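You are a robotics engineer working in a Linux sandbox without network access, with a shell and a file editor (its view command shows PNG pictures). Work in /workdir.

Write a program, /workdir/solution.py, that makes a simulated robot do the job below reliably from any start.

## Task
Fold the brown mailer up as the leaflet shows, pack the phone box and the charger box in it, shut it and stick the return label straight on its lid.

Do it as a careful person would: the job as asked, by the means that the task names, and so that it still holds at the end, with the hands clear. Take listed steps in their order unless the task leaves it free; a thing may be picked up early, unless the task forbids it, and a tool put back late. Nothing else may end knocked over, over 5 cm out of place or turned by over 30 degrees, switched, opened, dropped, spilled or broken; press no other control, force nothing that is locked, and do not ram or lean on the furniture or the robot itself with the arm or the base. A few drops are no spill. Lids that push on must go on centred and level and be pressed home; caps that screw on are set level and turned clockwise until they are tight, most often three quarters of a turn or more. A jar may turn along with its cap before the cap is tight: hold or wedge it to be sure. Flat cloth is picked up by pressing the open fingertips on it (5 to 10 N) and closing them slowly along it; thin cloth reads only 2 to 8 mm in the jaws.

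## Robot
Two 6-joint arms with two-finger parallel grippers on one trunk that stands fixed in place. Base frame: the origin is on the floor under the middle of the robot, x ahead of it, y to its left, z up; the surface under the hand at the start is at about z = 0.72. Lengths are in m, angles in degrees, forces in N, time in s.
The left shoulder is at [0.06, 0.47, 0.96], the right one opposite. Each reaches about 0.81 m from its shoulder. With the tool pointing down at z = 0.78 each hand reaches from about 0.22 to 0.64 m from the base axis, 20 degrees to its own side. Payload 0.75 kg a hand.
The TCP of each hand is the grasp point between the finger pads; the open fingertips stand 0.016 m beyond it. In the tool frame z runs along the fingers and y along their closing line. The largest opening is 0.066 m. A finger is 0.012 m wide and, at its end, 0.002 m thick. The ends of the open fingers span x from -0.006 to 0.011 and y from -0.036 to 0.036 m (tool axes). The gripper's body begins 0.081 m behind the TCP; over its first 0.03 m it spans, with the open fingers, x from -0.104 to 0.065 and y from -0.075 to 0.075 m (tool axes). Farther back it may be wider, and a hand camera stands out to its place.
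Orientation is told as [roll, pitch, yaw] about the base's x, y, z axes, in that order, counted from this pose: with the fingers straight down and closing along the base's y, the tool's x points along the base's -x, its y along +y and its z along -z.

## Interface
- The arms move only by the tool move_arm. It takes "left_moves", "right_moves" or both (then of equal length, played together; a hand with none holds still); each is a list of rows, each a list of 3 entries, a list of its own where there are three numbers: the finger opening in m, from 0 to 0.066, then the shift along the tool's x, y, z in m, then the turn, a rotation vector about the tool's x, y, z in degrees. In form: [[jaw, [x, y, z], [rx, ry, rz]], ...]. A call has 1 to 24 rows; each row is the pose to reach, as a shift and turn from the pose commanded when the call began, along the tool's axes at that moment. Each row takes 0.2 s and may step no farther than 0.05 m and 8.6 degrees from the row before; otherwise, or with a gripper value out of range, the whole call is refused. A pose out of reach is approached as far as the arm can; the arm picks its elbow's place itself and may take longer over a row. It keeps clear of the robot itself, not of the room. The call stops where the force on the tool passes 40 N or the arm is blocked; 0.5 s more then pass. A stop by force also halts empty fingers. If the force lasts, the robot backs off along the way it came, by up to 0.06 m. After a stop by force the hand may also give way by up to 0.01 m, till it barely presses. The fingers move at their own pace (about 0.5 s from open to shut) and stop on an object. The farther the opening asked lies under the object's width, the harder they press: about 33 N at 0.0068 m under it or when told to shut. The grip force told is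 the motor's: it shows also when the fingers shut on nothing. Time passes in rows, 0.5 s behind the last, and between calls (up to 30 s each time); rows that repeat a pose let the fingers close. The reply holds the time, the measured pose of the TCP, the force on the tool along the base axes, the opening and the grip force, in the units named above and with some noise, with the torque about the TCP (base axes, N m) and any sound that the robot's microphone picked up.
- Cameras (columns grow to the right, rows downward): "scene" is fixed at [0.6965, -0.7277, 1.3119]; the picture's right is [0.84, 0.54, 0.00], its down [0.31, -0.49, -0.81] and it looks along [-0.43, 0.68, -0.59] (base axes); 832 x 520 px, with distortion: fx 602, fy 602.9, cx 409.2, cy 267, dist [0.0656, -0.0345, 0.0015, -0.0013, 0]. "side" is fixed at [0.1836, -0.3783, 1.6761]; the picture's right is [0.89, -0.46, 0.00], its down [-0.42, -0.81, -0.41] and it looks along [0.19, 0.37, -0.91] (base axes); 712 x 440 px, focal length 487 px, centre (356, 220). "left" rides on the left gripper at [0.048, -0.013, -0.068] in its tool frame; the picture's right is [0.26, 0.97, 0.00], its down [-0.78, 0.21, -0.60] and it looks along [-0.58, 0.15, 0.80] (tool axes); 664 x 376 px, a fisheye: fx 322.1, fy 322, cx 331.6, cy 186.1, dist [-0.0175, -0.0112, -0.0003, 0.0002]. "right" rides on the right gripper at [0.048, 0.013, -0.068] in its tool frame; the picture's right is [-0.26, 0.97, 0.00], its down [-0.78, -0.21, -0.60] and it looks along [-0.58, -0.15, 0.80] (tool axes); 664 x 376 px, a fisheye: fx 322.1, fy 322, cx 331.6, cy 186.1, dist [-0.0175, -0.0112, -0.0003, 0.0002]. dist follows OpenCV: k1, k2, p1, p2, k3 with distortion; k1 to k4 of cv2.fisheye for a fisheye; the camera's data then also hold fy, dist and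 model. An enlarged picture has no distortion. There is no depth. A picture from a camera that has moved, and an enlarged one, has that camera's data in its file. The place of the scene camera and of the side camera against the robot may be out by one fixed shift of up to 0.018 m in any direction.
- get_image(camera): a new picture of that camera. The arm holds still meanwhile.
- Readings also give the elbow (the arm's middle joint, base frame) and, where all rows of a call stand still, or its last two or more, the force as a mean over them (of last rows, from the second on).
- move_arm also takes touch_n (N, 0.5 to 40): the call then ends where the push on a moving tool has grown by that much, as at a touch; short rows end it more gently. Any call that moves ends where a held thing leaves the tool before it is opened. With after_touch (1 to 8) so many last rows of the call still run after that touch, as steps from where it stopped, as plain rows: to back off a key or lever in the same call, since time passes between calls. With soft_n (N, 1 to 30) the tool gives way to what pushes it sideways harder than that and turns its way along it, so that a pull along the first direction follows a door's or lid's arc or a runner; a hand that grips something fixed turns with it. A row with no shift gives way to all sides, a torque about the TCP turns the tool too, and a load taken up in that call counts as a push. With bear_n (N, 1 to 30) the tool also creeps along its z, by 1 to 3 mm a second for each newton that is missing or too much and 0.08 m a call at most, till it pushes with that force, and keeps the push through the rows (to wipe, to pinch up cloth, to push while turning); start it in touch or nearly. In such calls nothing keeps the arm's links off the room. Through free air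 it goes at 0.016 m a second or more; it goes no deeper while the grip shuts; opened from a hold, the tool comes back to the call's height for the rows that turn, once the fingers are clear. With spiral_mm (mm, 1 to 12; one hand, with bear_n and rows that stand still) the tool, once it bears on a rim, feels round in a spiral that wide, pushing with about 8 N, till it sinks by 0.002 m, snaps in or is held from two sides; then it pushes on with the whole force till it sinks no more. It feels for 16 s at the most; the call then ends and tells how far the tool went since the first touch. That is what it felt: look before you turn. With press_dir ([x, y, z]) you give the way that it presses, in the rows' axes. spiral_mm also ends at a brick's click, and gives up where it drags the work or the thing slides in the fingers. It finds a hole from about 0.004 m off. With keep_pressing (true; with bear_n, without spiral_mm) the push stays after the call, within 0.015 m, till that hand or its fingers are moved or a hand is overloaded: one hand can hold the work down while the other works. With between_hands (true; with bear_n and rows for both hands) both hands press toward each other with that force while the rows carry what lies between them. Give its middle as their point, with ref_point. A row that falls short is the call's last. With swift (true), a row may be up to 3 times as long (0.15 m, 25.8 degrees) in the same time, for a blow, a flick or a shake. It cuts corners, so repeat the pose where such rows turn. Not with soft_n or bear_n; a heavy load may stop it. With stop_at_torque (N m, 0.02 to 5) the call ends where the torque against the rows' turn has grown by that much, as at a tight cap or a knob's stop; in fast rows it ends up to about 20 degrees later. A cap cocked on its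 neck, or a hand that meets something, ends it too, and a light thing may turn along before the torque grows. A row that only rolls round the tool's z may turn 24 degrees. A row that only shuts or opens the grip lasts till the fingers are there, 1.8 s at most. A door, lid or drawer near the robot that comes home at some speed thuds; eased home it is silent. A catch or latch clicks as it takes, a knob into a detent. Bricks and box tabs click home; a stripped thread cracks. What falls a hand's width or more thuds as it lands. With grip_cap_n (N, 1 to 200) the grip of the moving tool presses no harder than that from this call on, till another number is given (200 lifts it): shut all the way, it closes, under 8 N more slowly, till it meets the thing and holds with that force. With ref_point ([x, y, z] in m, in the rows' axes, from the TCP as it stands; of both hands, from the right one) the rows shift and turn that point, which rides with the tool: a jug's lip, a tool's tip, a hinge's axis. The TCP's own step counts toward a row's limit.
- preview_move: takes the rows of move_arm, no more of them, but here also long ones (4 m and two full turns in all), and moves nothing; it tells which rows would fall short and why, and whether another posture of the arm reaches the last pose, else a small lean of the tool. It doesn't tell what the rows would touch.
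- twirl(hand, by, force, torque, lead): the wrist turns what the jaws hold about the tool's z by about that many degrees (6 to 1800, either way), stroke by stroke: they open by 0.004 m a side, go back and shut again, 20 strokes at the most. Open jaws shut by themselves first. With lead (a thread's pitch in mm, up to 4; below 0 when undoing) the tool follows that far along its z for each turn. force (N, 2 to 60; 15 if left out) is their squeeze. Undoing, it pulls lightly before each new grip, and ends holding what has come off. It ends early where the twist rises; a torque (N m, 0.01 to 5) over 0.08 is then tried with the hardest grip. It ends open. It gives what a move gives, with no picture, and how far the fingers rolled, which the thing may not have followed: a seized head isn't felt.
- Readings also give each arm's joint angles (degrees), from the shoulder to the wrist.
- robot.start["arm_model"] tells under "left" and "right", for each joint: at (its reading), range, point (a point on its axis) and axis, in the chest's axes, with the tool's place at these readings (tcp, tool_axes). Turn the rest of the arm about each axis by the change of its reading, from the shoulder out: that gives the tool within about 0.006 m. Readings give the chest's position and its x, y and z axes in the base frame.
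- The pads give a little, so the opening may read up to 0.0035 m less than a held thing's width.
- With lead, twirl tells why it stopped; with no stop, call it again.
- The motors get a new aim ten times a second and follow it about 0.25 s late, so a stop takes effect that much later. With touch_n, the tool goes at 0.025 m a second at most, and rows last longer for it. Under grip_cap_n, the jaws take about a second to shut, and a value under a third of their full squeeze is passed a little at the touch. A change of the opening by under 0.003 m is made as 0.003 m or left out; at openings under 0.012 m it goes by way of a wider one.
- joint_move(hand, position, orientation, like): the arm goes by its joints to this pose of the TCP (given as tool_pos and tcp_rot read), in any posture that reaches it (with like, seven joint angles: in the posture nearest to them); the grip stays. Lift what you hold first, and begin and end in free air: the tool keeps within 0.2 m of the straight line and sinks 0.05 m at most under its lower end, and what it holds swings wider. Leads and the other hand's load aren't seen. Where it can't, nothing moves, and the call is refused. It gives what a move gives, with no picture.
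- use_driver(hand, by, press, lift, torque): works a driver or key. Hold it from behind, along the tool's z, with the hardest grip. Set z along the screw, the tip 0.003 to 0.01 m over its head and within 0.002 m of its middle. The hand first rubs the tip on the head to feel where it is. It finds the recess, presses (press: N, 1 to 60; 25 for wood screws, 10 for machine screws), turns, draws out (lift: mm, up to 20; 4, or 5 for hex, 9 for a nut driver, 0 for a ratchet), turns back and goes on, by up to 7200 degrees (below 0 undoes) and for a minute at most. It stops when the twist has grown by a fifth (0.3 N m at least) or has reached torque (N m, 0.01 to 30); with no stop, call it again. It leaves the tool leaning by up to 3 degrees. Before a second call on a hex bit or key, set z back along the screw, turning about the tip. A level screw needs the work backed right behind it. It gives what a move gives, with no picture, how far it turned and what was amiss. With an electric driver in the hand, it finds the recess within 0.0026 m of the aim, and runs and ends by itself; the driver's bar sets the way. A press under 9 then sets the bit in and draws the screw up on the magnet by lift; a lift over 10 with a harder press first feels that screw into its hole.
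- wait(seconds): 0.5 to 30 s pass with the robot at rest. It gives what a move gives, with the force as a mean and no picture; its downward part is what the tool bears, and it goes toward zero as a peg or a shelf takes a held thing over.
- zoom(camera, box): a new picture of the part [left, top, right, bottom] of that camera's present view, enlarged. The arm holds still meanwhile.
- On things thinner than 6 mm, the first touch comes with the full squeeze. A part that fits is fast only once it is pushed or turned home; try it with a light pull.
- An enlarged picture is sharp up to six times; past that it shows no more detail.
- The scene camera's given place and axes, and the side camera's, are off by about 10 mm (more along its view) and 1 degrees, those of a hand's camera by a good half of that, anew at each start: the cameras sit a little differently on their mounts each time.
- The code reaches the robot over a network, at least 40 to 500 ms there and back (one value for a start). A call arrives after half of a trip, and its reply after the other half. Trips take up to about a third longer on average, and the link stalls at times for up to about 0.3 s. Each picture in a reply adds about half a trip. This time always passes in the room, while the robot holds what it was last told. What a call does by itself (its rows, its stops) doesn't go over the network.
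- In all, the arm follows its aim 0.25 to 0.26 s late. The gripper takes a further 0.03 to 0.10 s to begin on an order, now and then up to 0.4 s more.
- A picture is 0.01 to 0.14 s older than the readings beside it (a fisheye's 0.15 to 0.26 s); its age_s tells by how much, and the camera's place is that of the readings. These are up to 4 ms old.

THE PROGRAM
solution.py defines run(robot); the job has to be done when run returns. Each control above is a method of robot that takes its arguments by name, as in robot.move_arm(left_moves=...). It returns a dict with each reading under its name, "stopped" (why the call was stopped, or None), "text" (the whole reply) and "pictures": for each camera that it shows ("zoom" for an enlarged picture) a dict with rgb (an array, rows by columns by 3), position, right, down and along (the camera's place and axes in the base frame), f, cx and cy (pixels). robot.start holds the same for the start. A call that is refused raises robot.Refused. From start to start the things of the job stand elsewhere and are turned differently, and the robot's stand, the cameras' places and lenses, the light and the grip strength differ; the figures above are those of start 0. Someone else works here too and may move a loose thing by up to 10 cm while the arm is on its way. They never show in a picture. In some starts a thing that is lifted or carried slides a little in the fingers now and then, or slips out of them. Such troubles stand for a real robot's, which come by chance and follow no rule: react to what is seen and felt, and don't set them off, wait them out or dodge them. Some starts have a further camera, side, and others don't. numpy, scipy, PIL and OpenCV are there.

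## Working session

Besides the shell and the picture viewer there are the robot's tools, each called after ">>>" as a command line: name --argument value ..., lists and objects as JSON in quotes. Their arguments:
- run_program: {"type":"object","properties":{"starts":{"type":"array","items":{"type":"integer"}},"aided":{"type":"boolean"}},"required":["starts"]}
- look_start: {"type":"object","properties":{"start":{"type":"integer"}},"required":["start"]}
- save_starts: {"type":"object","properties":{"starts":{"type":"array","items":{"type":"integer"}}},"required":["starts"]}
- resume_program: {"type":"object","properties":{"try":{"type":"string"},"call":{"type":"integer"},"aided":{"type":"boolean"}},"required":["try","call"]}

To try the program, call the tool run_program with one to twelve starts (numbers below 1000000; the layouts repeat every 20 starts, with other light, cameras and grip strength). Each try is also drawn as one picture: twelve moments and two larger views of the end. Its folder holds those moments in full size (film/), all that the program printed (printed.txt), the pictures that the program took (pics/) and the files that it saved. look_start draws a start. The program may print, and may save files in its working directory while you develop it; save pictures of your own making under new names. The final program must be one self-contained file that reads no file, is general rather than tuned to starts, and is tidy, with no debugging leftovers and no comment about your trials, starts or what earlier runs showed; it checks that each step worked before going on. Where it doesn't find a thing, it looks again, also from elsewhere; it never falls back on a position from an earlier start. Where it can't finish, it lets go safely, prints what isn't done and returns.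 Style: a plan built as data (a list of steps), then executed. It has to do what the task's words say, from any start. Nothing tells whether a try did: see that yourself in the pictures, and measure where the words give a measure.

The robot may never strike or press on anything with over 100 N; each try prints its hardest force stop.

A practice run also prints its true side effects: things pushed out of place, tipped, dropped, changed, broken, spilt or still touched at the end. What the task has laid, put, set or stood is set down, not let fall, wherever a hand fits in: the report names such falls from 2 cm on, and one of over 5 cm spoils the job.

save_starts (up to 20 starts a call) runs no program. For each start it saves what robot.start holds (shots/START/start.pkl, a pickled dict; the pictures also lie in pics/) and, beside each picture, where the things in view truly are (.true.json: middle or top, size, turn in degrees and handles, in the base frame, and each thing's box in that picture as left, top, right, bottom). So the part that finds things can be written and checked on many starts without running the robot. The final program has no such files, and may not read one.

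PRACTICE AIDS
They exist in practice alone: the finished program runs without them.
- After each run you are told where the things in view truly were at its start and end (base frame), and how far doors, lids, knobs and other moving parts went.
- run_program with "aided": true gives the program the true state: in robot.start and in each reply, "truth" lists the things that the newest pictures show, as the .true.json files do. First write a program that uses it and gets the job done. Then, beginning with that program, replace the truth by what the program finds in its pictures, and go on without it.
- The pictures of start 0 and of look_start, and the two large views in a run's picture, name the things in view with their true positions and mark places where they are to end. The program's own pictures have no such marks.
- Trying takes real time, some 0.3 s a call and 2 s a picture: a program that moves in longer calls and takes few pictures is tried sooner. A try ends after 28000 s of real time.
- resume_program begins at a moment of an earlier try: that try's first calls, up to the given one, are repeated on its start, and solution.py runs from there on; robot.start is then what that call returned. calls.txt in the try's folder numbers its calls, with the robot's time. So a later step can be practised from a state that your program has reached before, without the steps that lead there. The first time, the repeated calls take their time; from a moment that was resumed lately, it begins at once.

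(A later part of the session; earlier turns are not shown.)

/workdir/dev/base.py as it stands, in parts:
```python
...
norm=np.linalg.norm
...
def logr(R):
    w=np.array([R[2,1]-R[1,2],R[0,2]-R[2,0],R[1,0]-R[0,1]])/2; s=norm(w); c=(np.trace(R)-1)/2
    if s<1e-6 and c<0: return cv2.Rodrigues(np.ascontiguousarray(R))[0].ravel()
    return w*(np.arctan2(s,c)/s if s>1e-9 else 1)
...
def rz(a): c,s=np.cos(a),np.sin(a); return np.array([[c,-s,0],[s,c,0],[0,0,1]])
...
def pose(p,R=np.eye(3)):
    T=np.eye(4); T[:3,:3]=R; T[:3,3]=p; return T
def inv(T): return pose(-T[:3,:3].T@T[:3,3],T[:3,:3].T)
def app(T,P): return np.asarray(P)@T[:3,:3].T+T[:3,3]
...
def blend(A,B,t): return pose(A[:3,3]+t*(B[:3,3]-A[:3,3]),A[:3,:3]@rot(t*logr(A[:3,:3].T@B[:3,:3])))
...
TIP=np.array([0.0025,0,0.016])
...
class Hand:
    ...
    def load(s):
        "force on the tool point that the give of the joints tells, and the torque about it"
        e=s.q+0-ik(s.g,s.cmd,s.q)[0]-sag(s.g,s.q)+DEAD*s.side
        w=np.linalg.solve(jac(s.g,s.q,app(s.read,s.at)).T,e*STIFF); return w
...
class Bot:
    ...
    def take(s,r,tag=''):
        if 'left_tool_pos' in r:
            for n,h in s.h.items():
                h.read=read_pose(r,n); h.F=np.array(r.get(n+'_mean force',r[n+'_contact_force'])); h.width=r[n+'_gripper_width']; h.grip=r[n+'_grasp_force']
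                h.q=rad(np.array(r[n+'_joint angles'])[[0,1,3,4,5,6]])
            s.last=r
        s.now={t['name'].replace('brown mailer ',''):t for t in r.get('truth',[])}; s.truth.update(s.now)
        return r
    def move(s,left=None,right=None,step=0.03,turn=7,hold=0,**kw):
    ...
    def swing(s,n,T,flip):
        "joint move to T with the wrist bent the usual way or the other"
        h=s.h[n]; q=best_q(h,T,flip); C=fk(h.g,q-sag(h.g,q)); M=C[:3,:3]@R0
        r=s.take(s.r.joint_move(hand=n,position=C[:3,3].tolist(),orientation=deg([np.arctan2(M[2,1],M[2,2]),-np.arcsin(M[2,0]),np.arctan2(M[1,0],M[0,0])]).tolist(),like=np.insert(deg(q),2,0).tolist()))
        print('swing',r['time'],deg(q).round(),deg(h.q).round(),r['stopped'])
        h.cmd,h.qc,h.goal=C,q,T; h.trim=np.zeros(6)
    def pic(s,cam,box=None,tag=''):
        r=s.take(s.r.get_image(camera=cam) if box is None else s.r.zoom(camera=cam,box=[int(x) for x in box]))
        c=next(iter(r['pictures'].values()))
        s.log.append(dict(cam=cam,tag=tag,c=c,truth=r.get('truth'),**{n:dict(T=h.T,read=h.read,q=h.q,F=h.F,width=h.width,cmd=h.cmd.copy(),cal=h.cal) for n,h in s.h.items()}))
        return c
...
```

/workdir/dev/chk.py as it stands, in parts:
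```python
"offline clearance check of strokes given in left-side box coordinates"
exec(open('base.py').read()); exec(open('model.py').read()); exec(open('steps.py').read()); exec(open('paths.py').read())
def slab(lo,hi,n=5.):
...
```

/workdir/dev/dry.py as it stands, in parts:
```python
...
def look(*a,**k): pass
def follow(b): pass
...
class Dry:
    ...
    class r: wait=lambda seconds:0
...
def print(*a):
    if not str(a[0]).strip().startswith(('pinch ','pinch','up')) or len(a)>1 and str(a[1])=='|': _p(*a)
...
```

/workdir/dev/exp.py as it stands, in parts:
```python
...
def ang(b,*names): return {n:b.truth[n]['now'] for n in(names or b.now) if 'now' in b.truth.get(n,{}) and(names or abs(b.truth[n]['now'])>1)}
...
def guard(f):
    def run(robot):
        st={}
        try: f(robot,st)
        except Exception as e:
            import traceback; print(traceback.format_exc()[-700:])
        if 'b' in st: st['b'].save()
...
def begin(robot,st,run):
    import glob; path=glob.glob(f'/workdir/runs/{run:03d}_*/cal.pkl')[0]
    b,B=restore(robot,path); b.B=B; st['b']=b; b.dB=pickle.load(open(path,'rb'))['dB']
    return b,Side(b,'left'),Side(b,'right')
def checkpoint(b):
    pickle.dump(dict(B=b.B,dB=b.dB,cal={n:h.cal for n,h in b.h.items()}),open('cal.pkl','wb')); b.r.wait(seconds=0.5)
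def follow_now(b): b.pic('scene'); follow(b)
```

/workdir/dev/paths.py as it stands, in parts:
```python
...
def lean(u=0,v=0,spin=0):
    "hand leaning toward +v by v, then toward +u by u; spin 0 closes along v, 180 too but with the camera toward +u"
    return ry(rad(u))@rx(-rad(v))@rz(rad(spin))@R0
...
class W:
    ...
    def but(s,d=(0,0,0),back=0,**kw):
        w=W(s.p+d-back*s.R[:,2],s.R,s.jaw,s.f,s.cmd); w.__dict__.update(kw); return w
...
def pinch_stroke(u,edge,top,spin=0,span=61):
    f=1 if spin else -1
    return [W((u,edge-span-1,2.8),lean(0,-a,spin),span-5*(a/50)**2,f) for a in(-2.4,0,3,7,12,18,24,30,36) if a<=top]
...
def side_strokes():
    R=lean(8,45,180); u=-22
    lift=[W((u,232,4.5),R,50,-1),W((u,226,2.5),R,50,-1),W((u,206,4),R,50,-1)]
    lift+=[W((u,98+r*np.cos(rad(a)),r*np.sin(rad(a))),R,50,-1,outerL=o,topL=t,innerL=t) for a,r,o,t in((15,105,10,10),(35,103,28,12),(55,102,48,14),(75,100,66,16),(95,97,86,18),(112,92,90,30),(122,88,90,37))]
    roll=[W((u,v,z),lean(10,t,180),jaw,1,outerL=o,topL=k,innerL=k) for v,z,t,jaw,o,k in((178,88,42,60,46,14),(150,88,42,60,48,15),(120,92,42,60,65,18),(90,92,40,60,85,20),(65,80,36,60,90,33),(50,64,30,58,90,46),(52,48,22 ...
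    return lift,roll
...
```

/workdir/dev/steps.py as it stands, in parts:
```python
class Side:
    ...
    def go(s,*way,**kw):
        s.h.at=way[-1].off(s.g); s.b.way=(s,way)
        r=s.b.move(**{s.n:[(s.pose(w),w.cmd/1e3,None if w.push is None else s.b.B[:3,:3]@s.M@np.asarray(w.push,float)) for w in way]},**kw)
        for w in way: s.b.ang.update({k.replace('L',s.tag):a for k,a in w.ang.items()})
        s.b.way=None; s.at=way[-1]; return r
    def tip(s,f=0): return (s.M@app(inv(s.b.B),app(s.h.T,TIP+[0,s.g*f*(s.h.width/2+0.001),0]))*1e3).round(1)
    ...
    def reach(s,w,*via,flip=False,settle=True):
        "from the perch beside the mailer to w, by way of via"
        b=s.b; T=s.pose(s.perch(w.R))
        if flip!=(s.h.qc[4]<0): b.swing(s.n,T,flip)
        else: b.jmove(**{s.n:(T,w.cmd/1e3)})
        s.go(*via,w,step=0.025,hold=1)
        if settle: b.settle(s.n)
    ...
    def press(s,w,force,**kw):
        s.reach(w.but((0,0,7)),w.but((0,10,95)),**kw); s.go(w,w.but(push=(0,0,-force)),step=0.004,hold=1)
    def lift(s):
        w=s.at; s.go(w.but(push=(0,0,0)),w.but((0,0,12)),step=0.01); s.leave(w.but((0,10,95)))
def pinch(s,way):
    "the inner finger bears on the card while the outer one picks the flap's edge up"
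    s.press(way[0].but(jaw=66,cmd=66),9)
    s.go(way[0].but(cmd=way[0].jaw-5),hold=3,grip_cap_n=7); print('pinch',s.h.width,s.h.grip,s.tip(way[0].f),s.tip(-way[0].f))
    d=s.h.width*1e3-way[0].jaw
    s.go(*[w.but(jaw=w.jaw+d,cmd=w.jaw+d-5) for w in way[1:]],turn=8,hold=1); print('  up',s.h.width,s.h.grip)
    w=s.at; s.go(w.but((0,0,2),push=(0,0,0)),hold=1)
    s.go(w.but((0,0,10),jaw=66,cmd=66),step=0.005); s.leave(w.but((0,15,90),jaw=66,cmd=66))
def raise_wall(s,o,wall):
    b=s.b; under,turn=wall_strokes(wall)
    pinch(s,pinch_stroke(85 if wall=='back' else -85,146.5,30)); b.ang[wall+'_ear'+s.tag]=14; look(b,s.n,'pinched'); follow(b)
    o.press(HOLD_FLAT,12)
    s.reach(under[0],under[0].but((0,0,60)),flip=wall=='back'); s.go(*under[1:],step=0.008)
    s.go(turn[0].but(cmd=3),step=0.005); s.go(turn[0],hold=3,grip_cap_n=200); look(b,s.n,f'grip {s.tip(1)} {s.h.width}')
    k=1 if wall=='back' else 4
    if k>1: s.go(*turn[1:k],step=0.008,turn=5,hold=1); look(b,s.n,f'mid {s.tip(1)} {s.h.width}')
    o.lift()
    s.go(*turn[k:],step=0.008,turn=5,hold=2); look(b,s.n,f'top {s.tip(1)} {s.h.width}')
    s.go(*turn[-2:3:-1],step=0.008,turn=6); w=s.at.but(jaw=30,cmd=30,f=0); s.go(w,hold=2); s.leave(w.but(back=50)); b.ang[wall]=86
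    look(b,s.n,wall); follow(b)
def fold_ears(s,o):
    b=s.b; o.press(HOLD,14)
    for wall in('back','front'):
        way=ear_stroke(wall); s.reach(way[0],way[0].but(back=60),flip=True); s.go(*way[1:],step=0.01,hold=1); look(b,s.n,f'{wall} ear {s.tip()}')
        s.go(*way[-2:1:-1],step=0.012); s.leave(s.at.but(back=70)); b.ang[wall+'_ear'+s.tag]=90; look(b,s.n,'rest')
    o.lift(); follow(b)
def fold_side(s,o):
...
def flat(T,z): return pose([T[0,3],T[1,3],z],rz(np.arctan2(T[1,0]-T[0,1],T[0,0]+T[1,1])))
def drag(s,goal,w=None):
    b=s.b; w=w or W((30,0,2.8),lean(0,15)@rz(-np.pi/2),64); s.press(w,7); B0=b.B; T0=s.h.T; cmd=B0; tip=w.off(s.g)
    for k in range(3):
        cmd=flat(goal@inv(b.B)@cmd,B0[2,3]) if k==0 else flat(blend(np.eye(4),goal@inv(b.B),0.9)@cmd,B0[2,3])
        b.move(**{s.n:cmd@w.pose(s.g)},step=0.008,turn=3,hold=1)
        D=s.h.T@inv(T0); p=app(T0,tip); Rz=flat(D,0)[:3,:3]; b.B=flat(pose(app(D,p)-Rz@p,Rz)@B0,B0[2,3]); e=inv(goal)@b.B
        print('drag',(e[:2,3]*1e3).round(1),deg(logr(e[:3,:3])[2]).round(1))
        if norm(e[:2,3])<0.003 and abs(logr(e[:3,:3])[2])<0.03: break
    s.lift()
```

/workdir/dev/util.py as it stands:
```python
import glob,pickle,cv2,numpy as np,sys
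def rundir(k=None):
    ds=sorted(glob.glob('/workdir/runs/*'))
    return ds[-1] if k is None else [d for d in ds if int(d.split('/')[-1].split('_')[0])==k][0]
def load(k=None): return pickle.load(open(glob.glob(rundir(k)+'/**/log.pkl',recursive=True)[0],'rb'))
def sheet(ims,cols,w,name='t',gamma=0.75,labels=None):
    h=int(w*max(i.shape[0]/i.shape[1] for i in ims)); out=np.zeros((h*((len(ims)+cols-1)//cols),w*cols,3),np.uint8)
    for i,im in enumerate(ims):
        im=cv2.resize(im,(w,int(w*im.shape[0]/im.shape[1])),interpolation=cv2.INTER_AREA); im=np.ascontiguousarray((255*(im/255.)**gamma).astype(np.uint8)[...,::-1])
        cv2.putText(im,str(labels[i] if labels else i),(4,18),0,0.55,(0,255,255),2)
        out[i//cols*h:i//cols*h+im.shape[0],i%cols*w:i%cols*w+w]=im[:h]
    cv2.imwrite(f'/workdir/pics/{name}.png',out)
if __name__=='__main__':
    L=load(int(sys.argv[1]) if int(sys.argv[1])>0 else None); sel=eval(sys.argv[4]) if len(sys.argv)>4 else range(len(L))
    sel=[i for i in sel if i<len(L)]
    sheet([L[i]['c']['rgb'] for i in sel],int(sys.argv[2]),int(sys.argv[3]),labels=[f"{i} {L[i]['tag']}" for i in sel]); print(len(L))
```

View /workdir/pics/t.png

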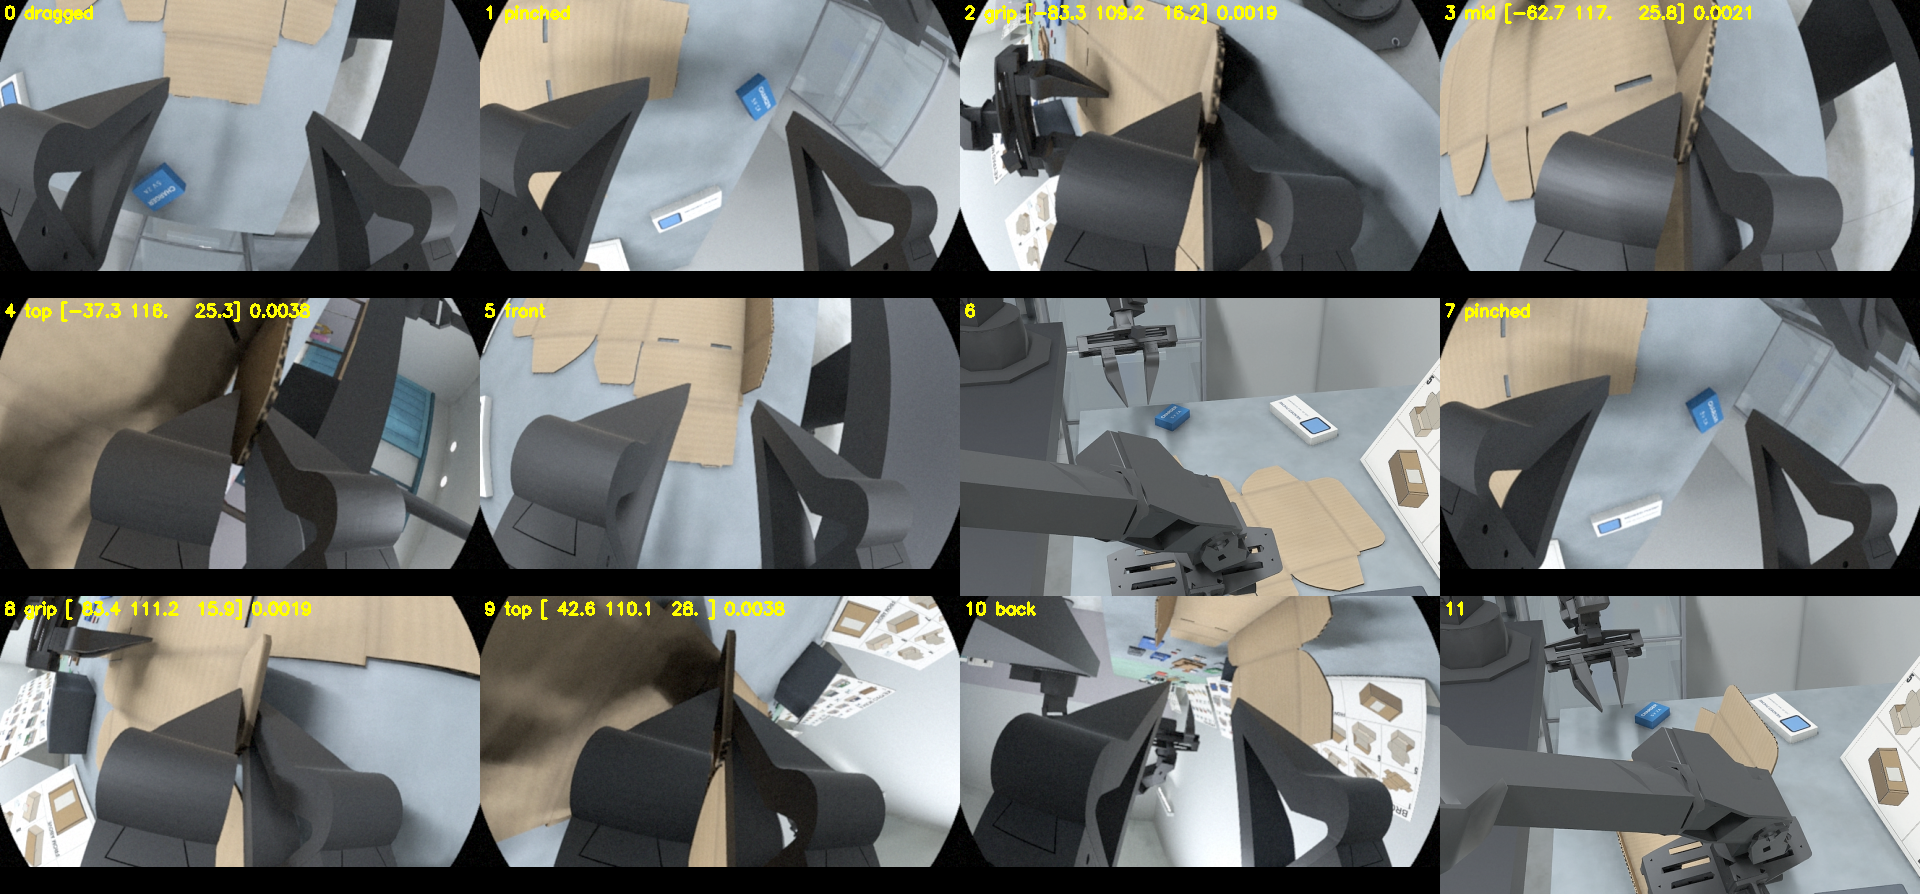

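```bash
cd /workdir/dev; python3 - <<'E'
s=open('steps.py').read()
s=s[:s.index('def drag(')]
s+='''def drag(L,R,goal,w=W((-5,60,3),lean(-8,22,180))):
    b=L.b; L.press(w,7); R.press(w,7); B0=cmd=b.B; tips=lambda:np.array([app(s.h.T,TIP)[:2] for s in(L,R)]); P=tips()
    for k in range(4):
        cmd=flat(blend(np.eye(4),goal@inv(b.B),0.9 if k else 1)@cmd,B0[2,3])
        b.move(**{s.n:cmd@w.pose(s.g) for s in(L,R)},step=0.008,turn=3,hold=1)
        Q=tips(); a,c=P[0]-P[1],Q[0]-Q[1]; Rz=rz(np.arctan2(c[1],c[0])-np.arctan2(a[1],a[0])); b.B=pose(np.r_[Q.mean(0),0]-Rz@np.r_[P.mean(0),0],Rz)@B0; e=inv(goal)@b.B
        print('drag',(e[:2,3]*1e3).round(1),deg(logr(e[:3,:3])[2]).round(1))
        if norm(e[:2,3])<0.003 and abs(logr(e[:3,:3])[2])<0.03: break
    for s in(L,R): s.h.trim=np.zeros(6)
    b.move(**{s.n:s.pose(w) for s in(L,R)}); L.lift(); R.lift()
'''
open('steps.py','w').write(s)
E
python3 - <<'E'
import subprocess
print(subprocess.run(['python3','/workdir/dev/dry.py',"b.ang.update(front=78,back=75); w=W((-5,60,3),lean(-8,22,180)); L.press(w,7); R.press(w,7); L.lift(); R.lift()"],cwd='/workdir/dev',capture_output=True,text=True))
E
cat > e8.py <<'E'
@guard
def run(robot,st):
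    b,L,R=begin(robot,st,32); follow_now(b)
    drag(L,R,pose([0.338,0.05,b.B[2,3]])); look(b,'left','dragged'); follow(b); print(b.B[:3,3],deg(logr(b.B[:3,:3])))
    for s in(L,R):
        pinch(s,pinch_stroke(-20,220.2,36,180)); look(b,s.n,'inner'); follow(b)
    checkpoint(b)
    fold_ears(L,R); b.pic('side')
E
./mk.sh base.py model.py calib.py exp.py paths.py steps.py e8.py; grep -n "^125" ../runs/032_start16/calls.txt; tail -3 ../runs/032_start16/calls.txt
```

```text
CompletedProcess(args=['python3', '/workdir/dev/dry.py', 'b.ang.update(front=78,back=75); w=W((-5,60,3),lean(-8,22,180)); L.press(w,7); R.press(w,7); L.lift(); R.lift()'], returncode=0, stdout='-- t 33\n', stderr='')
125:125 255.9 s wait
123 253.9 s get_image
124 254.4 s zoom
125 255.9 s wait
```

>>> resume_program --try "032_start16" --call 125 --aided true

```text
start 16: the program ran to its end; ended at 289 s after 14 calls; force stops 0; side effects: pa box is still touched; picture: runs/033_start16/film.png
truly, at the start (base frame, m): brown mailer middle [0.332, 0.109, 0.721], turned -75.0 degrees; phone box middle [0.606, 0.345, 0.729], turned 110.0 degrees; brown mailer inside top [0.336, 0.11, 0.723], turned -75.0 degrees; charger box middle [0.371, 0.387, 0.729], turned 49.0 degrees; return label middle [0.522, -0.174, 0.795], turned -90.0 degrees; brown mailer right outer wall middle [0.364, -0.015, 0.721], turned to -0.0 degrees (shut 90.0, open 0.0); brown mailer right wall top middle [0.373, -0.046, 0.721], turned to 0.0 degrees (shut 90.0, open 0.0); brown mailer right inner wall middle [0.381, -0.078, 0.721], turned to 0.0 degrees (shut 90.0, open 0.0); brown mailer right front ear middle [0.28, -0.028, 0.721], turned to -0.0 degrees (shut 90.0, open 0.0); brown mailer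 right back ear middle [0.444, 0.015, 0.721], turned to 0.0 degrees (shut 90.0, open 0.0); brown mailer front wall middle [0.249, 0.088, 0.721], turned to 0.0 degrees (shut 90.0, open 0.0); brown mailer left inner wall middle [0.283, 0.296, 0.721], turned to 0.0 degrees (shut 90.0, open 0.0); brown mailer back wall middle [0.415, 0.131, 0.721], turned to -0.0 degrees (shut 90.0, open 0.0); brown mailer left wall top middle [0.291, 0.265, 0.721], turned to 0.0 degrees (shut 90.0, open 0.0); brown mailer left outer wall middle [0.3, 0.233, 0.721], turned to -0.0 degrees (shut 90.0, open 0.0); brown mailer left back ear middle [0.384, 0.247, 0.721], turned to 0.0 degrees (shut 90.0, open 0.0)
truly, at the end (base frame, m): brown mailer middle [0.345, 0.046, 0.721], turned -85.0 degrees; phone box middle [0.606, 0.345, 0.729], turned 110.0 degrees; brown mailer inside top [0.349, 0.047, 0.723], turned -85.0 degrees; charger box middle [0.371, 0.387, 0.729], turned 49.0 degrees; return label middle [0.522, -0.174, 0.795], turned -90.0 degrees; brown mailer right outer wall middle [0.356, -0.081, 0.722], turned to 0.0 degrees (shut 90.0, open 0.0); brown mailer left outer wall middle [0.334, 0.174, 0.722], turned to 0.0 degrees (shut 90.0, open 0.0); brown mailer right front ear middle [0.291, -0.078, 0.749], turned to -2.4 degrees (shut 90.0, open 0.0); brown mailer left front ear middle [0.273, 0.161, 0.749], turned to 2.9 degrees (shut 90.0, open 0.0); brown mailer front wall middle [0.282, 0.041, 0.75], turned to 76.9 degrees (shut 90.0, open 0.0); brown mailer left back ear middle [0.398, 0.171, 0.749], turned to 2.8 degrees (shut 90.0, open 0.0); brown mailer right wall top middle [0.358, -0.114, 0.722], turned to 0.1 degrees (shut 90.0, open 0.0); brown mailer left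 wall top middle [0.331, 0.207, 0.722], turned to 0.9 degrees (shut 90.0, open 0.0); brown mailer right back ear middle [0.421, -0.067, 0.748], turned to -2.7 degrees (shut 90.0, open 0.0); brown mailer back wall middle [0.41, 0.052, 0.75], turned to 72.5 degrees (shut 90.0, open 0.0); brown mailer right inner wall middle [0.361, -0.146, 0.722], turned to -0.0 degrees (shut 90.0, open 0.0)
truly, parts that move: brown mailer right outer wall turns from 90 (shut) to 0 (open) degrees: -0 at the start, -0 to 0.6 on the way, 0 at the end; brown mailer right wall top turns from 90 (shut) to 0 (open) degrees: 0 at the start, -0.1 to 0.1 on the way, 0.1 at the end; brown mailer right inner wall turns from 90 (shut) to 0 (open) degrees: 0 at the start, -0.1 to 0 on the way, -0 at the end; brown mailer right front ear turns from 90 (shut) to 0 (open) degrees: -0 at the start, -13.3 to -0 on the way, -2.4 at the end; brown mailer right back ear turns from 90 (shut) to 0 (open) degrees: 0 at the start, -2.7 to 1.1 on the way, -2.7 at the end; brown mailer front wall turns from 90 (shut) to 0 (open) degrees: 0 at the start, 0 to 143.3 on the way, 76.9 at the end; brown mailer left inner wall turns from 90 (shut) to 0 (open) degrees: 0 at the start, 0 to 0.8 on the way, 0.7 at the end; brown mailer back wall turns from 90 (shut) to 0 (open) degrees: -0 at the start, -0.2 to 143 on the way, 72.5 at the end
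swing 259.3 [  39.   -2.  136.   22.   26. -154.] [  39.   -1.  136.   22.   26. -153.] None
drag [ 3.7 -1.9] 3.6
y: f(robot,st)
         ~^^^^^^^^^^
  File "solution.py", line 458, in run
    drag(L,R,pose([0.338,0.05,b.B[2,3]])); look(b,'left','dragged'); follow(b); print(b.B[:3,3],deg(logr(b.B[:3,:3])))
    ~~~~^^^^^^^^^^^^^^^^^^^^^^^^^^^^^^^^^
  File "solution.py", line 449, in drag
    b.move(**{s.n:cmd@w.pose(s.g) for s in(L,R)},step=0.008,turn=3,hold=1)
    ~~~~~~^^^^^^^^^^^^^^^^^^^^^^^^^^^^^^^^^^^^^^^^^^^^^^^^^^^^^^^^^^^^^^^^
  File "solution.py", line 124, in move
    if bad>0: raise ValueError(f'out of range {n} {bad:.3f} {deg(q1).round()}')
              ^^^^^^^^^^^^^^^^^^^^^^^^^^^^^^^^^^^^^^^^^^^^^^^^^^^^^^^^^^^^^^^^^
ValueError: out of range left 0.026 [  49.   34.  115.   45.   13. -177.]
```

```bash
cd /workdir/dev; python3 - <<'E'
s=open('steps.py').read()
s=s.replace("def raise_wall(s,o,wall):","def raise_wall(s,o,wall,pinched=False):")
s=s.replace("    pinch(s,pinch_stroke(85 if wall=='back' else -85,146.5,30)); b.ang","    if not pinched: pinch(s,pinch_stroke(85 if wall=='back' else -85,146.5,30))\n    b.ang")
s=s.replace("""look(b,s.n,f'top {s.tip(1)} {s.h.width}')
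""","""look(b,s.n,f'top {s.tip(1)} {s.h.width}')
    b.r.wait(seconds=12); look(b,s.n,'dwelt')
""")
s=s.replace("w=W((-5,60,3),lean(-8,22,180))","w=W((-15,65,3),lean(-5,12,150))")
open('steps.py','w').write(s)
s=open('paths.py').read()
open('paths.py','w').write(s)
E
python3 dry.py "b.ang.update(front=88,back=88); w=W((-15,65,3),lean(-5,12,150)); L.press(w,7); R.press(w,7); print(deg(L.h.q),deg(R.h.q)); L.lift(); R.lift()"
cat > e8.py <<'E'
@guard
def run(robot,st):
    b,L,R=begin(robot,st,32); follow_now(b)
    raise_wall(L,R,'back',True)
    for k in range(3): look(b,'scene','t %.0f'%b.last['time']); b.take(robot.wait(seconds=10))
    drag(L,R,pose([0.338,0.05,b.B[2,3]])); look(b,'left','dragged'); follow(b); print(b.B[:3,3],deg(logr(b.B[:3,:3])))
    for s in(L,R):
        pinch(s,pinch_stroke(-20,220.2,36,180)); look(b,s.n,'inner'); follow(b)
    checkpoint(b)
    fold_ears(L,R); b.pic('side')
E
./mk.sh base.py model.py calib.py exp.py paths.py steps.py e8.py
```

```text
[  51.8719   33.9045  110.1944    8.7945   23.64   -166.3352] [  59.334    44.2912   87.6178    3.2467   35.2822 -153.6319]
press:22/reach:16 | l RANGE [  40    0  130   10   40 -180] 0
press:22/reach:17 | l RANGE [  40    0  130   10   40 -180] 0
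lift:24/leave:20 | l RANGE [  40    0  130   10   40 -180] 0
-- t 34
```

>>> resume_program --try "032_start16" --call 102 --aided true

```text
start 16: the program ran to its end; ended at 315 s after 38 calls; force stops 0; side effects: pa box is still touched; picture: runs/034_start16/film.png
truly, at the start (base frame, m): brown mailer middle [0.332, 0.109, 0.721], turned -75.0 degrees; phone box middle [0.606, 0.345, 0.729], turned 110.0 degrees; brown mailer inside top [0.336, 0.11, 0.723], turned -75.0 degrees; charger box middle [0.371, 0.387, 0.729], turned 49.0 degrees; return label middle [0.522, -0.174, 0.795], turned -90.0 degrees; brown mailer right outer wall middle [0.364, -0.015, 0.721], turned to -0.0 degrees (shut 90.0, open 0.0); brown mailer right wall top middle [0.373, -0.046, 0.721], turned to 0.0 degrees (shut 90.0, open 0.0); brown mailer right inner wall middle [0.381, -0.078, 0.721], turned to 0.0 degrees (shut 90.0, open 0.0); brown mailer right front ear middle [0.28, -0.028, 0.721], turned to -0.0 degrees (shut 90.0, open 0.0); brown mailer right back ear middle [0.444, 0.015, 0.721], turned to 0.0 degrees (shut 90.0, open 0.0); brown mailer front wall middle [0.249, 0.088, 0.721], turned to 0.0 degrees (shut 90.0, open 0.0); brown mailer left inner wall middle [0.283, 0.296, 0.721], turned to 0.0 degrees (shut 90.0, open 0.0); brown mailer back wall middle [0.415, 0.131, 0.721], turned to -0.0 degrees (shut 90.0, open 0.0); brown mailer left wall top middle [0.291, 0.265, 0.721], turned to 0.0 degrees (shut 90.0, open 0.0); brown mailer left outer wall middle [0.3, 0.233, 0.721], turned to -0.0 degrees (shut 90.0, open 0.0); brown mailer left back ear middle [0.384, 0.247, 0.721], turned to 0.0 degrees (shut 90.0, open 0.0)
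truly, at the end (base frame, m): brown mailer middle [0.365, 0.046, 0.721], turned -81.0 degrees; phone box middle [0.606, 0.345, 0.729], turned 110.0 degrees; brown mailer inside top [0.369, 0.046, 0.723], turned -81.0 degrees; charger box middle [0.371, 0.387, 0.729], turned 49.0 degrees; return label middle [0.522, -0.174, 0.795], turned -90.0 degrees; brown mailer left outer wall middle [0.345, 0.172, 0.722], turned to 0.8 degrees (shut 90.0, open 0.0); brown mailer left front ear middle [0.285, 0.154, 0.749], turned to 3.1 degrees (shut 90.0, open 0.0); brown mailer front wall middle [0.302, 0.036, 0.75], turned to 76.2 degrees (shut 90.0, open 0.0); brown mailer left back ear middle [0.402, 0.173, 0.75], turned to 3.1 degrees (shut 90.0, open 0.0); brown mailer left wall top middle [0.34, 0.205, 0.722], turned to 1.0 degrees (shut 90.0, open 0.0); brown mailer back wall middle [0.423, 0.055, 0.751], turned to 86.5 degrees (shut 90.0, open 0.0); brown mailer right lid wing middle [0.445, -0.052, 0.836], turned to 0.9 degrees (shut 90.0, open 0.0); brown mailer left inner wall middle [0.335, 0.236, 0.724], turned to 0.4 degrees (shut 90.0, open 0.0); brown mailer left lid wing middle [0.41, 0.163, 0.836], turned to 1.3 degrees (shut 90.0, open 0.0); brown mailer lid middle [0.428, 0.056, 0.835], turned to -0.1 degrees (shut 90.0, open 0.0); brown mailer right inner wall middle [0.395, -0.145, 0.722], turned to -0.1 degrees (shut 90.0, open 0.0)
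truly, parts that move: brown mailer right outer wall turns from 90 (shut) to 0 (open) degrees: -0 at the start, -0 to 0.6 on the way, 0.2 at the end; brown mailer right wall top turns from 90 (shut) to 0 (open) degrees: 0 at the start, -0.1 to 0.1 on the way, 0 at the end; brown mailer right inner wall turns from 90 (shut) to 0 (open) degrees: 0 at the start, -0.1 to 0 on the way, -0.1 at the end; brown mailer right front ear turns from 90 (shut) to 0 (open) degrees: -0 at the start, -13.3 to -0 on the way, -2.4 at the end; brown mailer right back ear turns from 90 (shut) to 0 (open) degrees: 0 at the start, -11 to 1.1 on the way, -11 at the end; brown mailer front wall turns from 90 (shut) to 0 (open) degrees: 0 at the start, 0 to 143.3 on the way, 76.2 at the end; brown mailer left inner wall turns from 90 (shut) to 0 (open) degrees: 0 at the start, 0 to 0.5 on the way, 0.4 at the end; brown mailer back wall turns from 90 (shut) to 0 (open) degrees: -0 at the start, -0.2 to 146.4 on the way, 86.5 at the end
pinched front_earL=3 front_earR=-2 back_earL=14 front=78 | moved [-0. -0.] 0.0
swing 223.1 [  14.   22.  126. -114.  -69.  144.] [  14.   23.  126. -115.  -69.  144.] None
grip [ 85.2 109.8  15.4] 0.0019 back_earL=43 front=77 front_earR=-2 | moved [0.6 0.2] -0.2
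top [ 42.8 109.   28.3] 0.0038 back_earL=-20 front_earL=3 back=143 front_earR=-2 | moved [ 2.8 -2.2] -0.7
dwelt back_earL=-24 outerL=3 front_earL=4 back=146 front_earR=-2 | moved [ 1.5 -1.2] -0.8
back front_earL=3 front_earR=-2 back_earR=-11 | moved [0.2 1.2] -3.3
t 269 front_earL=3 front_earR=-2 back_earR=-11 | moved [0. 0.] 0.0
t 281 front_earL=3 front_earR=-2 back_earR=-11 | moved [-0.  0.] 0.0
t 292 front_earL=3 front_earR=-2 back_earR=-11 | moved [-0.  0.] 0.0
swing 306.6 [  43.    2.  127.    6.   37. -163.] [  42.    3.  128.    5.   37. -163.] None
, in press
    s.reach(w.but((0,0,7)),w.but((0,10,95)),**kw); s.go(w,w.but(push=(0,0,-force)),step=0.004,hold=1)
    ~~~~~~~^^^^^^^^^^^^^^^^^^^^^^^^^^^^^^^^^^^^^^
  File "solution.py", line 400, in reach
    else: b.jmove(**{s.n:(T,w.cmd/1e3)})
          ~~~~~~~^^^^^^^^^^^^^^^^^^^^^^^
  File "solution.py", line 166, in jmove
    return s.move(**path,step=0.03,turn=6.5,hold=1)
           ~~~~~~^^^^^^^^^^^^^^^^^^^^^^^^^^^^^^^^^^
  File "solution.py", line 124, in move
    if bad>0: raise ValueError(f'out of range {n} {bad:.3f} {deg(q1).round()}')
              ^^^^^^^^^^^^^^^^^^^^^^^^^^^^^^^^^^^^^^^^^^^^^^^^^^^^^^^^^^^^^^^^^
ValueError: out of range right 0.036 [ 43.  20. 102.  10.  49. 177.]
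```

```bash
cd /workdir/dev; sed -i 's/w=W((-15,65,3),lean(-5,12,150))/w=W((-15,65,3),lean(0,12,205))/' steps.py
for y in -15 0 15; do python3 dry.py "b.B=pose([0.338,0.05,TABLE],rz(rad($y))); b.ang.update(front=88,back=88); w=W((-15,65,3),lean(0,12,205)); L.press(w,7); R.press(w,7); print(deg(L.h.q),deg(R.h.q)); L.lift(); R.lift()"; done; grep -c . ../runs/034_start16/calls.txt; sed -n 120,140p ../runs/034_start16/calls.txt | tr '\n' ';'; python3 -c "
import pickle;print(pickle.load(open('/workdir/runs/032_start16/cal.pkl','rb')).keys())"; ls ../runs/034_start16
```

```text
[  46.9992   37.379   102.0859   17.7153   35.4122 -137.0217] [ 60.9266  44.7413  86.2868   4.7727  37.4181 -82.5716]
press:22/reach:17 | r eye/lid 4, r eye/wingR 5
press:22 | r eye/lid 4, r eye/wingR 5
lift:24 | r eye/lid 4, r eye/wingR 5
lift:24/leave:20 | r eye/lid 5, r eye/wingR 5
-- t 29
[  50.0414   35.186   106.8863   15.6847   29.5986 -118.0574] [  57.6212   45.7892   84.0683    9.8941   40.389  -104.3765]
press:22/reach:17 | r eye/lid 4, r eye/wingR 5
press:22 | r eye/lid 4, r eye/wingR 5
lift:24 | r eye/lid 4, r eye/wingR 5
lift:24/leave:20 | r eye/lid 5, r eye/wingR 5
-- t 30
[ 53.8677  33.981  109.5486   9.9916  25.5958 -94.7381] [  54.8036   48.1801   79.0284   12.8795   45.7728 -123.6343]
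press:22/reach:17 | r eye/lid 4, r eye/wingR 5
press:22 | r eye/lid 4, r eye/wingR 5
lift:24 | r eye/lid 4, r eye/wingR 5
lift:24/leave:20 | r eye/lid 5, r eye/wingR 5
-- t 30
140
120 243.8 s move_arm;121 247.8 s move_arm;122 248.2 s get_image;123 261.1 s wait;124 261.4 s get_image;125 265.1 s move_arm;126 266.5 s move_arm;127 268.7 s move_arm;128 269.1 s get_image;129 269.6 s get_image;130 280.6 s wait;131 280.9 s get_image;132 291.9 s wait;133 292.2 s get_image;134 303.2 s wait;135 306.6 s joint_move;136 309.4 s move_arm;137 310.6 s move_arm;138 311.9 s move_arm;139 313.1 s move_arm;140 314.9 s move_arm;dict_keys(['B', 'dB', 'cal'])
calls.txt
film
film.png
log.pkl
mlog.pkl
pics
printed.txt
solution.py
```

```bash
cd /workdir/dev; sed -i 's/w=W((-15,65,3),lean(0,12,205))/w=W((-22,65,3),lean(0,12,205))/' steps.py
sed -i "s/print(traceback.format_exc()\[-700:\])/print(repr(e),[(f.name,f.lineno) for f in traceback.extract_tb(e.__traceback__)])/" exp.py
sed -i "s/^HOLD=.*/HOLD=W((-12,35,3.2),lean(-4,22,200))/" paths.py
python3 dry.py "b.ang.update(front=78,back=88); fold_ears(L,R); fold_ears(R,L); fold_side(L,R); fold_side(R,L)"
cat > e8.py <<'E'
@guard
def run(robot,st):
    b,L,R=begin(robot,st,32); follow_now(b)
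    drag(L,R,pose([0.338,0.05,b.B[2,3]])); look(b,'left','dragged'); follow(b); print(b.B[:3,3],deg(logr(b.B[:3,:3])))
    for s in(L,R):
        pinch(s,pinch_stroke(-20,220.2,36,180)); look(b,s.n,'inner'); follow(b)
    checkpoint(b)
    fold_ears(L,R); b.pic('side')
E
./mk.sh base.py model.py calib.py exp.py paths.py steps.py e8.py
```

```text
fold_ears:50/reach:17 | l f-/back_earL 5, l f+/front_earL 0, r f+/back_earR 5, r f-/front_earR 0
fold_ears:50 | l eye/table -1, l rail/wingL 5, l d405/wingL 5, r eye/table 3, r rail/wingR 5, r d405/wingR 5
fold_ears:51 | l eye/table 0, r eye/table 4
fold_ears:51/leave:20 | l f+/front_earL 4, r f-/front_earR 4
fold_side:58 | l eye/wingL -9, l eye/lid 4, r eye/wingR -8, r eye/lid -9
fold_side:59 | l eye/lid 4, l eye/wingL -9, r eye/lid -9, r eye/wingR -8
fold_side:60 | l eye/lid 4, l eye/wingL -9, r eye/lid -9, r eye/wingR -8
fold_side:60/leave:20 | l eye/lid 4, l eye/wingL 1, r eye/lid 1, r eye/wingR 1, r eye/tuck 2
fold_side:55/press:22/reach:17 | l f-/innerL 2
fold_side:55/press:22 | l eye/outerL 6, l eye/topL 5
fold_side:61/lift:24 | l eye/outerL 6, l eye/topL 5
-- t 149
```

>>> resume_program --try "034_start16" --call 129 --aided true

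```text
start 16: the program ran to its end; ended at 398 s after 68 calls; force stops 0; side effects: none; picture: runs/035_start16/film.png
truly, at the start (base frame, m): brown mailer middle [0.332, 0.109, 0.721], turned -75.0 degrees; phone box middle [0.606, 0.345, 0.729], turned 110.0 degrees; brown mailer inside top [0.336, 0.11, 0.723], turned -75.0 degrees; charger box middle [0.371, 0.387, 0.729], turned 49.0 degrees; return label middle [0.522, -0.174, 0.795], turned -90.0 degrees; brown mailer right outer wall middle [0.364, -0.015, 0.721], turned to -0.0 degrees (shut 90.0, open 0.0); brown mailer right wall top middle [0.373, -0.046, 0.721], turned to 0.0 degrees (shut 90.0, open 0.0); brown mailer right inner wall middle [0.381, -0.078, 0.721], turned to 0.0 degrees (shut 90.0, open 0.0); brown mailer right front ear middle [0.28, -0.028, 0.721], turned to -0.0 degrees (shut 90.0, open 0.0); brown mailer right back ear middle [0.444, 0.015, 0.721], turned to 0.0 degrees (shut 90.0, open 0.0); brown mailer front wall middle [0.249, 0.088, 0.721], turned to 0.0 degrees (shut 90.0, open 0.0); brown mailer left inner wall middle [0.283, 0.296, 0.721], turned to 0.0 degrees (shut 90.0, open 0.0); brown mailer back wall middle [0.415, 0.131, 0.721], turned to -0.0 degrees (shut 90.0, open 0.0); brown mailer left wall top middle [0.291, 0.265, 0.721], turned to 0.0 degrees (shut 90.0, open 0.0); brown mailer left outer wall middle [0.3, 0.233, 0.721], turned to -0.0 degrees (shut 90.0, open 0.0); brown mailer left back ear middle [0.384, 0.247, 0.721], turned to 0.0 degrees (shut 90.0, open 0.0)
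truly, at the end (base frame, m): brown mailer middle [0.348, 0.051, 0.721], turned -90.0 degrees; phone box middle [0.606, 0.345, 0.729], turned 110.0 degrees; brown mailer inside top [0.352, 0.051, 0.723], turned -90.0 degrees; charger box middle [0.371, 0.387, 0.729], turned 49.0 degrees; return label middle [0.522, -0.174, 0.795], turned -90.0 degrees; brown mailer right lid wing middle [0.413, -0.058, 0.836], turned to 0.8 degrees (shut 90.0, open 0.0); brown mailer left lid wing middle [0.413, 0.16, 0.836], turned to 0.1 degrees (shut 90.0, open 0.0); brown mailer right inner wall middle [0.348, -0.142, 0.727], turned to 10.0 degrees (shut 90.0, open 0.0); brown mailer left inner wall middle [0.347, 0.244, 0.727], turned to 10.5 degrees (shut 90.0, open 0.0); brown mailer right front ear middle [0.283, -0.069, 0.748], turned to -2.3 degrees (shut 90.0, open 0.0); brown mailer left front ear middle [0.308, 0.147, 0.755], turned to 87.6 degrees (shut 90.0, open 0.0); brown mailer right wall top middle [0.348, -0.11, 0.722], turned to -0.2 degrees (shut 90.0, open 0.0); brown mailer left wall top middle [0.347, 0.212, 0.722], turned to -0.4 degrees (shut 90.0, open 0.0); brown mailer right outer wall middle [0.348, -0.077, 0.722], turned to 0.1 degrees (shut 90.0, open 0.0); brown mailer left outer wall middle [0.347, 0.179, 0.722], turned to 0.1 degrees (shut 90.0, open 0.0); brown mailer right back ear middle [0.411, -0.068, 0.749], turned to -10.9 degrees (shut 90.0, open 0.0)
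truly, parts that move: brown mailer right outer wall turns from 90 (shut) to 0 (open) degrees: -0 at the start, -0.2 to 0.5 on the way, 0.1 at the end; brown mailer right wall top turns from 90 (shut) to 0 (open) degrees: 0 at the start, -0.2 to 8.2 on the way, -0.2 at the end; brown mailer right inner wall turns from 90 (shut) to 0 (open) degrees: 0 at the start, -0.1 to 30.9 on the way, 10 at the end; brown mailer right front ear turns from 90 (shut) to 0 (open) degrees: -0 at the start, -2.4 to -0 on the way, -2.3 at the end; brown mailer right back ear turns from 90 (shut) to 0 (open) degrees: 0 at the start, -11 to 1.1 on the way, -10.9 at the end; brown mailer front wall turns from 90 (shut) to 0 (open) degrees: 0 at the start, 0 to 79.3 on the way, 75.1 at the end; brown mailer left inner wall turns from 90 (shut) to 0 (open) degrees: 0 at the start, 0 to 31.6 on the way, 10.5 at the end; brown mailer back wall turns from 90 (shut) to 0 (open) degrees: -0 at the start, -0 to 146.4 on the way, 85.7 at the end
swing 273.1 [  38.    4.  124.   13.   43. -122.] [  38.    5.  125.   12.   43. -122.] None
drag [ 3.2 -0.2] 1.7
drag [ 1.1 -0.3] 1.2
dragged front_earL=3 front_earR=-2 back_earL=3 | moved [2.2 2.8] 0.6
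[0.3412 0.0526 0.7211] [0.     0.     1.8689]
pinch 0.0636 5.7 [-21.7 158.9   3.3] [-21.9 224.4   1.1]
  up 0.0622 6.9
inner front_earL=3 innerL=10 front_earR=-2 back_earL=3 | moved [ 1.  -1.2] 0.4
pinch 0.0636 9.5 [-17.4 159.    1.8] [-16.7 224.5  -0.2]
  up 0.0611 6.9
inner front_earR=-2 front_earL=3 innerR=10 innerL=10 back_earR=-11 | moved [2.7 2. ] -0.2
swing 364.7 [ 19.   6. 151. -71. -45.  18.] [ 19.   6. 150. -71. -44.  18.] None
back ear [64.5 75.4 17.7] back_earL=6 front=76 back=81 wingL=-2 front_earR=-2 back_earR=-11 innerL=10 | moved [ 1.6 -0.2] -0.9
rest front=76 back=86 front_earR=-2 back_earR=-11 front_earL=3 innerL=10 | moved [ 2.4 -1.3] -1.6
front ear [-54.6  65.1  20.2] front_earL=170 front=79 back=86 front_earR=-2 back_earR=-11 back_earL=3 | moved [ 2.4 -1.1] -1.6
rest front=75 back=86 front_earR=-2 back_earR=-11 front_earL=88 innerL=10 | moved [ 2.4 -1.3] -1.6
```

```bash
cd /workdir/dev; python3 util.py 35 3 640 "[4,5,6,7,8]"; sed -n 160,200p ../runs/035_start16/calls.txt | tr '\n' ';'
```

```text
9
160 329.0 s get_image;161 331.4 s move_arm;162 333.7 s move_arm;163 334.9 s move_arm;164 336.1 s move_arm;165 338.1 s move_arm;166 339.8 s move_arm;167 342.4 s move_arm;168 344.1 s move_arm;169 345.3 s move_arm;170 346.9 s move_arm;171 347.2 s get_image;172 348.7 s wait;173 352.2 s move_arm;174 355.2 s move_arm;175 356.4 s move_arm;176 357.6 s move_arm;177 358.8 s move_arm;178 361.1 s move_arm;179 364.7 s joint_move;180 367.5 s move_arm;181 368.8 s move_arm;182 372.4 s move_arm;183 372.8 s get_image;184 375.0 s move_arm;185 377.0 s move_arm;186 377.3 s get_image;187 379.9 s move_arm;188 382.4 s move_arm;189 383.6 s move_arm;190 387.5 s move_arm;191 387.8 s get_image;192 390.0 s move_arm;193 392.1 s move_arm;194 392.4 s get_image;195 394.6 s move_arm;196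 397.0 s move_arm;197 397.3 s get_image;
```

View /workdir/pics/t.png

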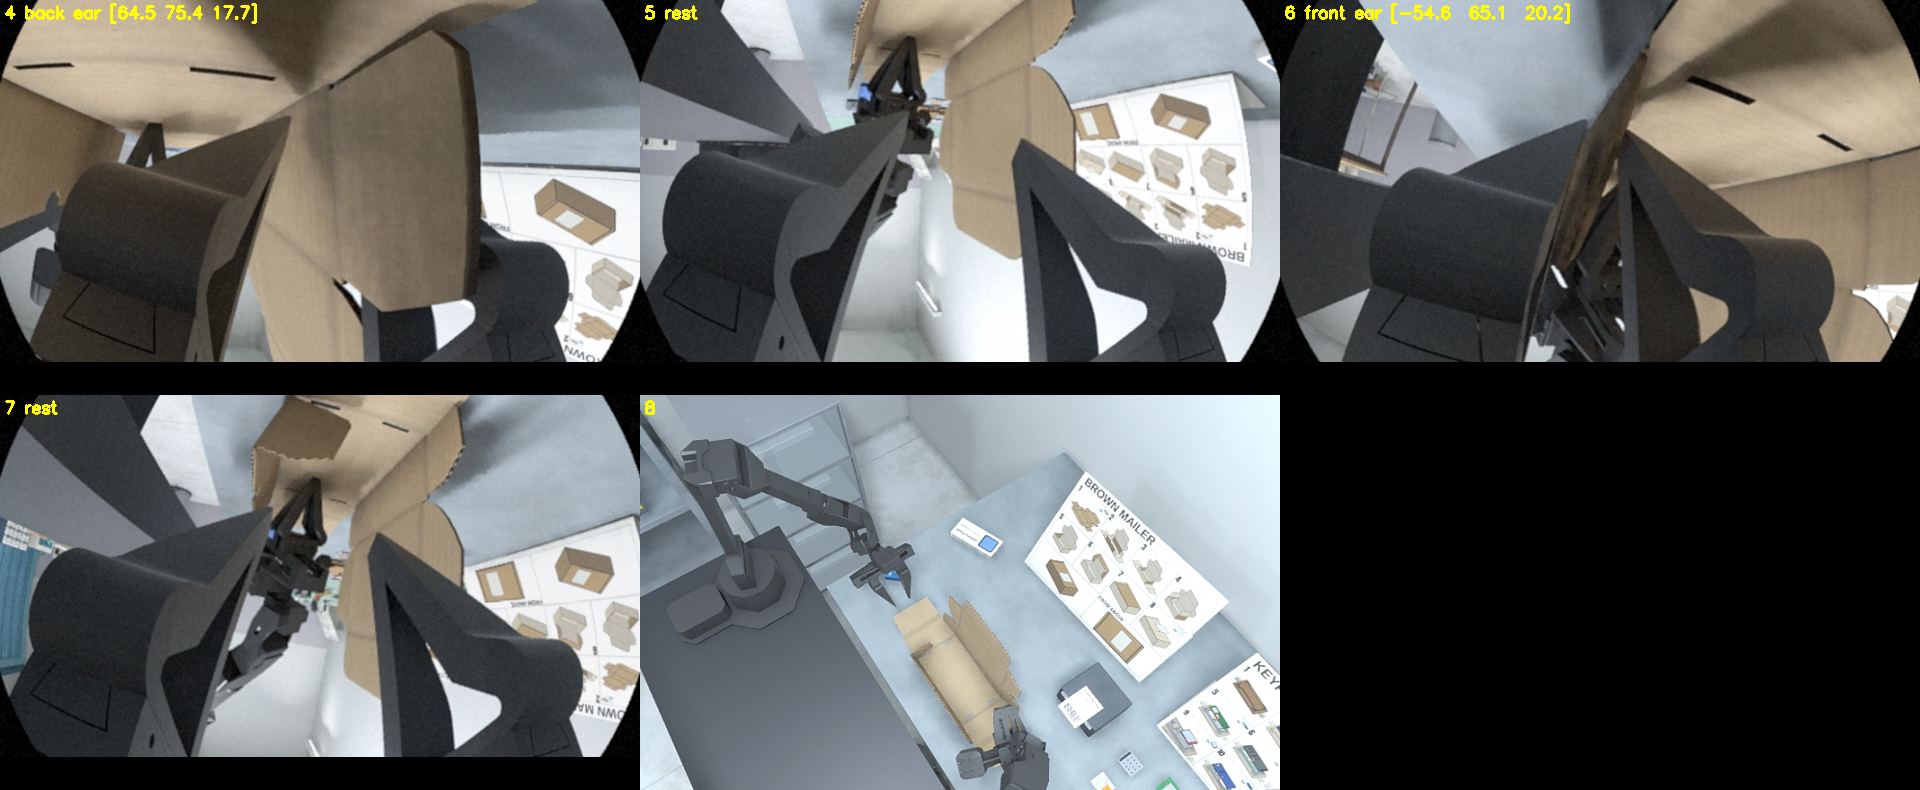

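```bash
cd /workdir/dev; python3 - <<'E'
s=open('steps.py').read()
s=s.replace("if flip!=(s.h.qc[4]<0): b.swing(s.n,T,flip)","if flip!=(s.h.qc[4]<0): b.move(**{s.n:(None,w.cmd/1e3)},hold=1); b.swing(s.n,T,flip)")
s=s.replace("s.go(w.but((0,0,10),jaw=66,cmd=66),step=0.005); s.leave","s.go(w.but((0,0,10),jaw=66,cmd=66),step=0.005,grip_cap_n=200); s.leave")
open('steps.py','w').write(s)
s=open('paths.py').read()
s=s.replace("R=lean(8,45,180); u=-22","R=lean(8,45,180); u=-26").replace("lean(10,t,180)","lean(7,t,180)")
open('paths.py','w').write(s)
E
python3 dry.py "b.ang.update(front=78,back=88,back_earL=90,back_earR=90,front_earL=90,front_earR=90); fold_side(L,R); fold_side(R,L)"
cat > e8.py <<'E'
@guard
def run(robot,st):
    b,L,R=begin(robot,st,35); b.move(left=(None,0.06),hold=1,grip_cap_n=200); b.move(right=(None,0.06),hold=1,grip_cap_n=200); follow_now(b)
    fold_ears(L,R); fold_ears(R,L); b.pic('side'); checkpoint(b)
    fold_side(L,R); b.pic('side')
E
./mk.sh base.py model.py calib.py exp.py paths.py steps.py e8.py
```

```text
fold_side:55/press:22/reach:17 | l f-/innerL 2
fold_side:55/press:22 | l eye/outerL 6, l eye/topL 5
fold_side:61/lift:24 | l eye/outerL 6, l eye/topL 5
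-- t 91
```

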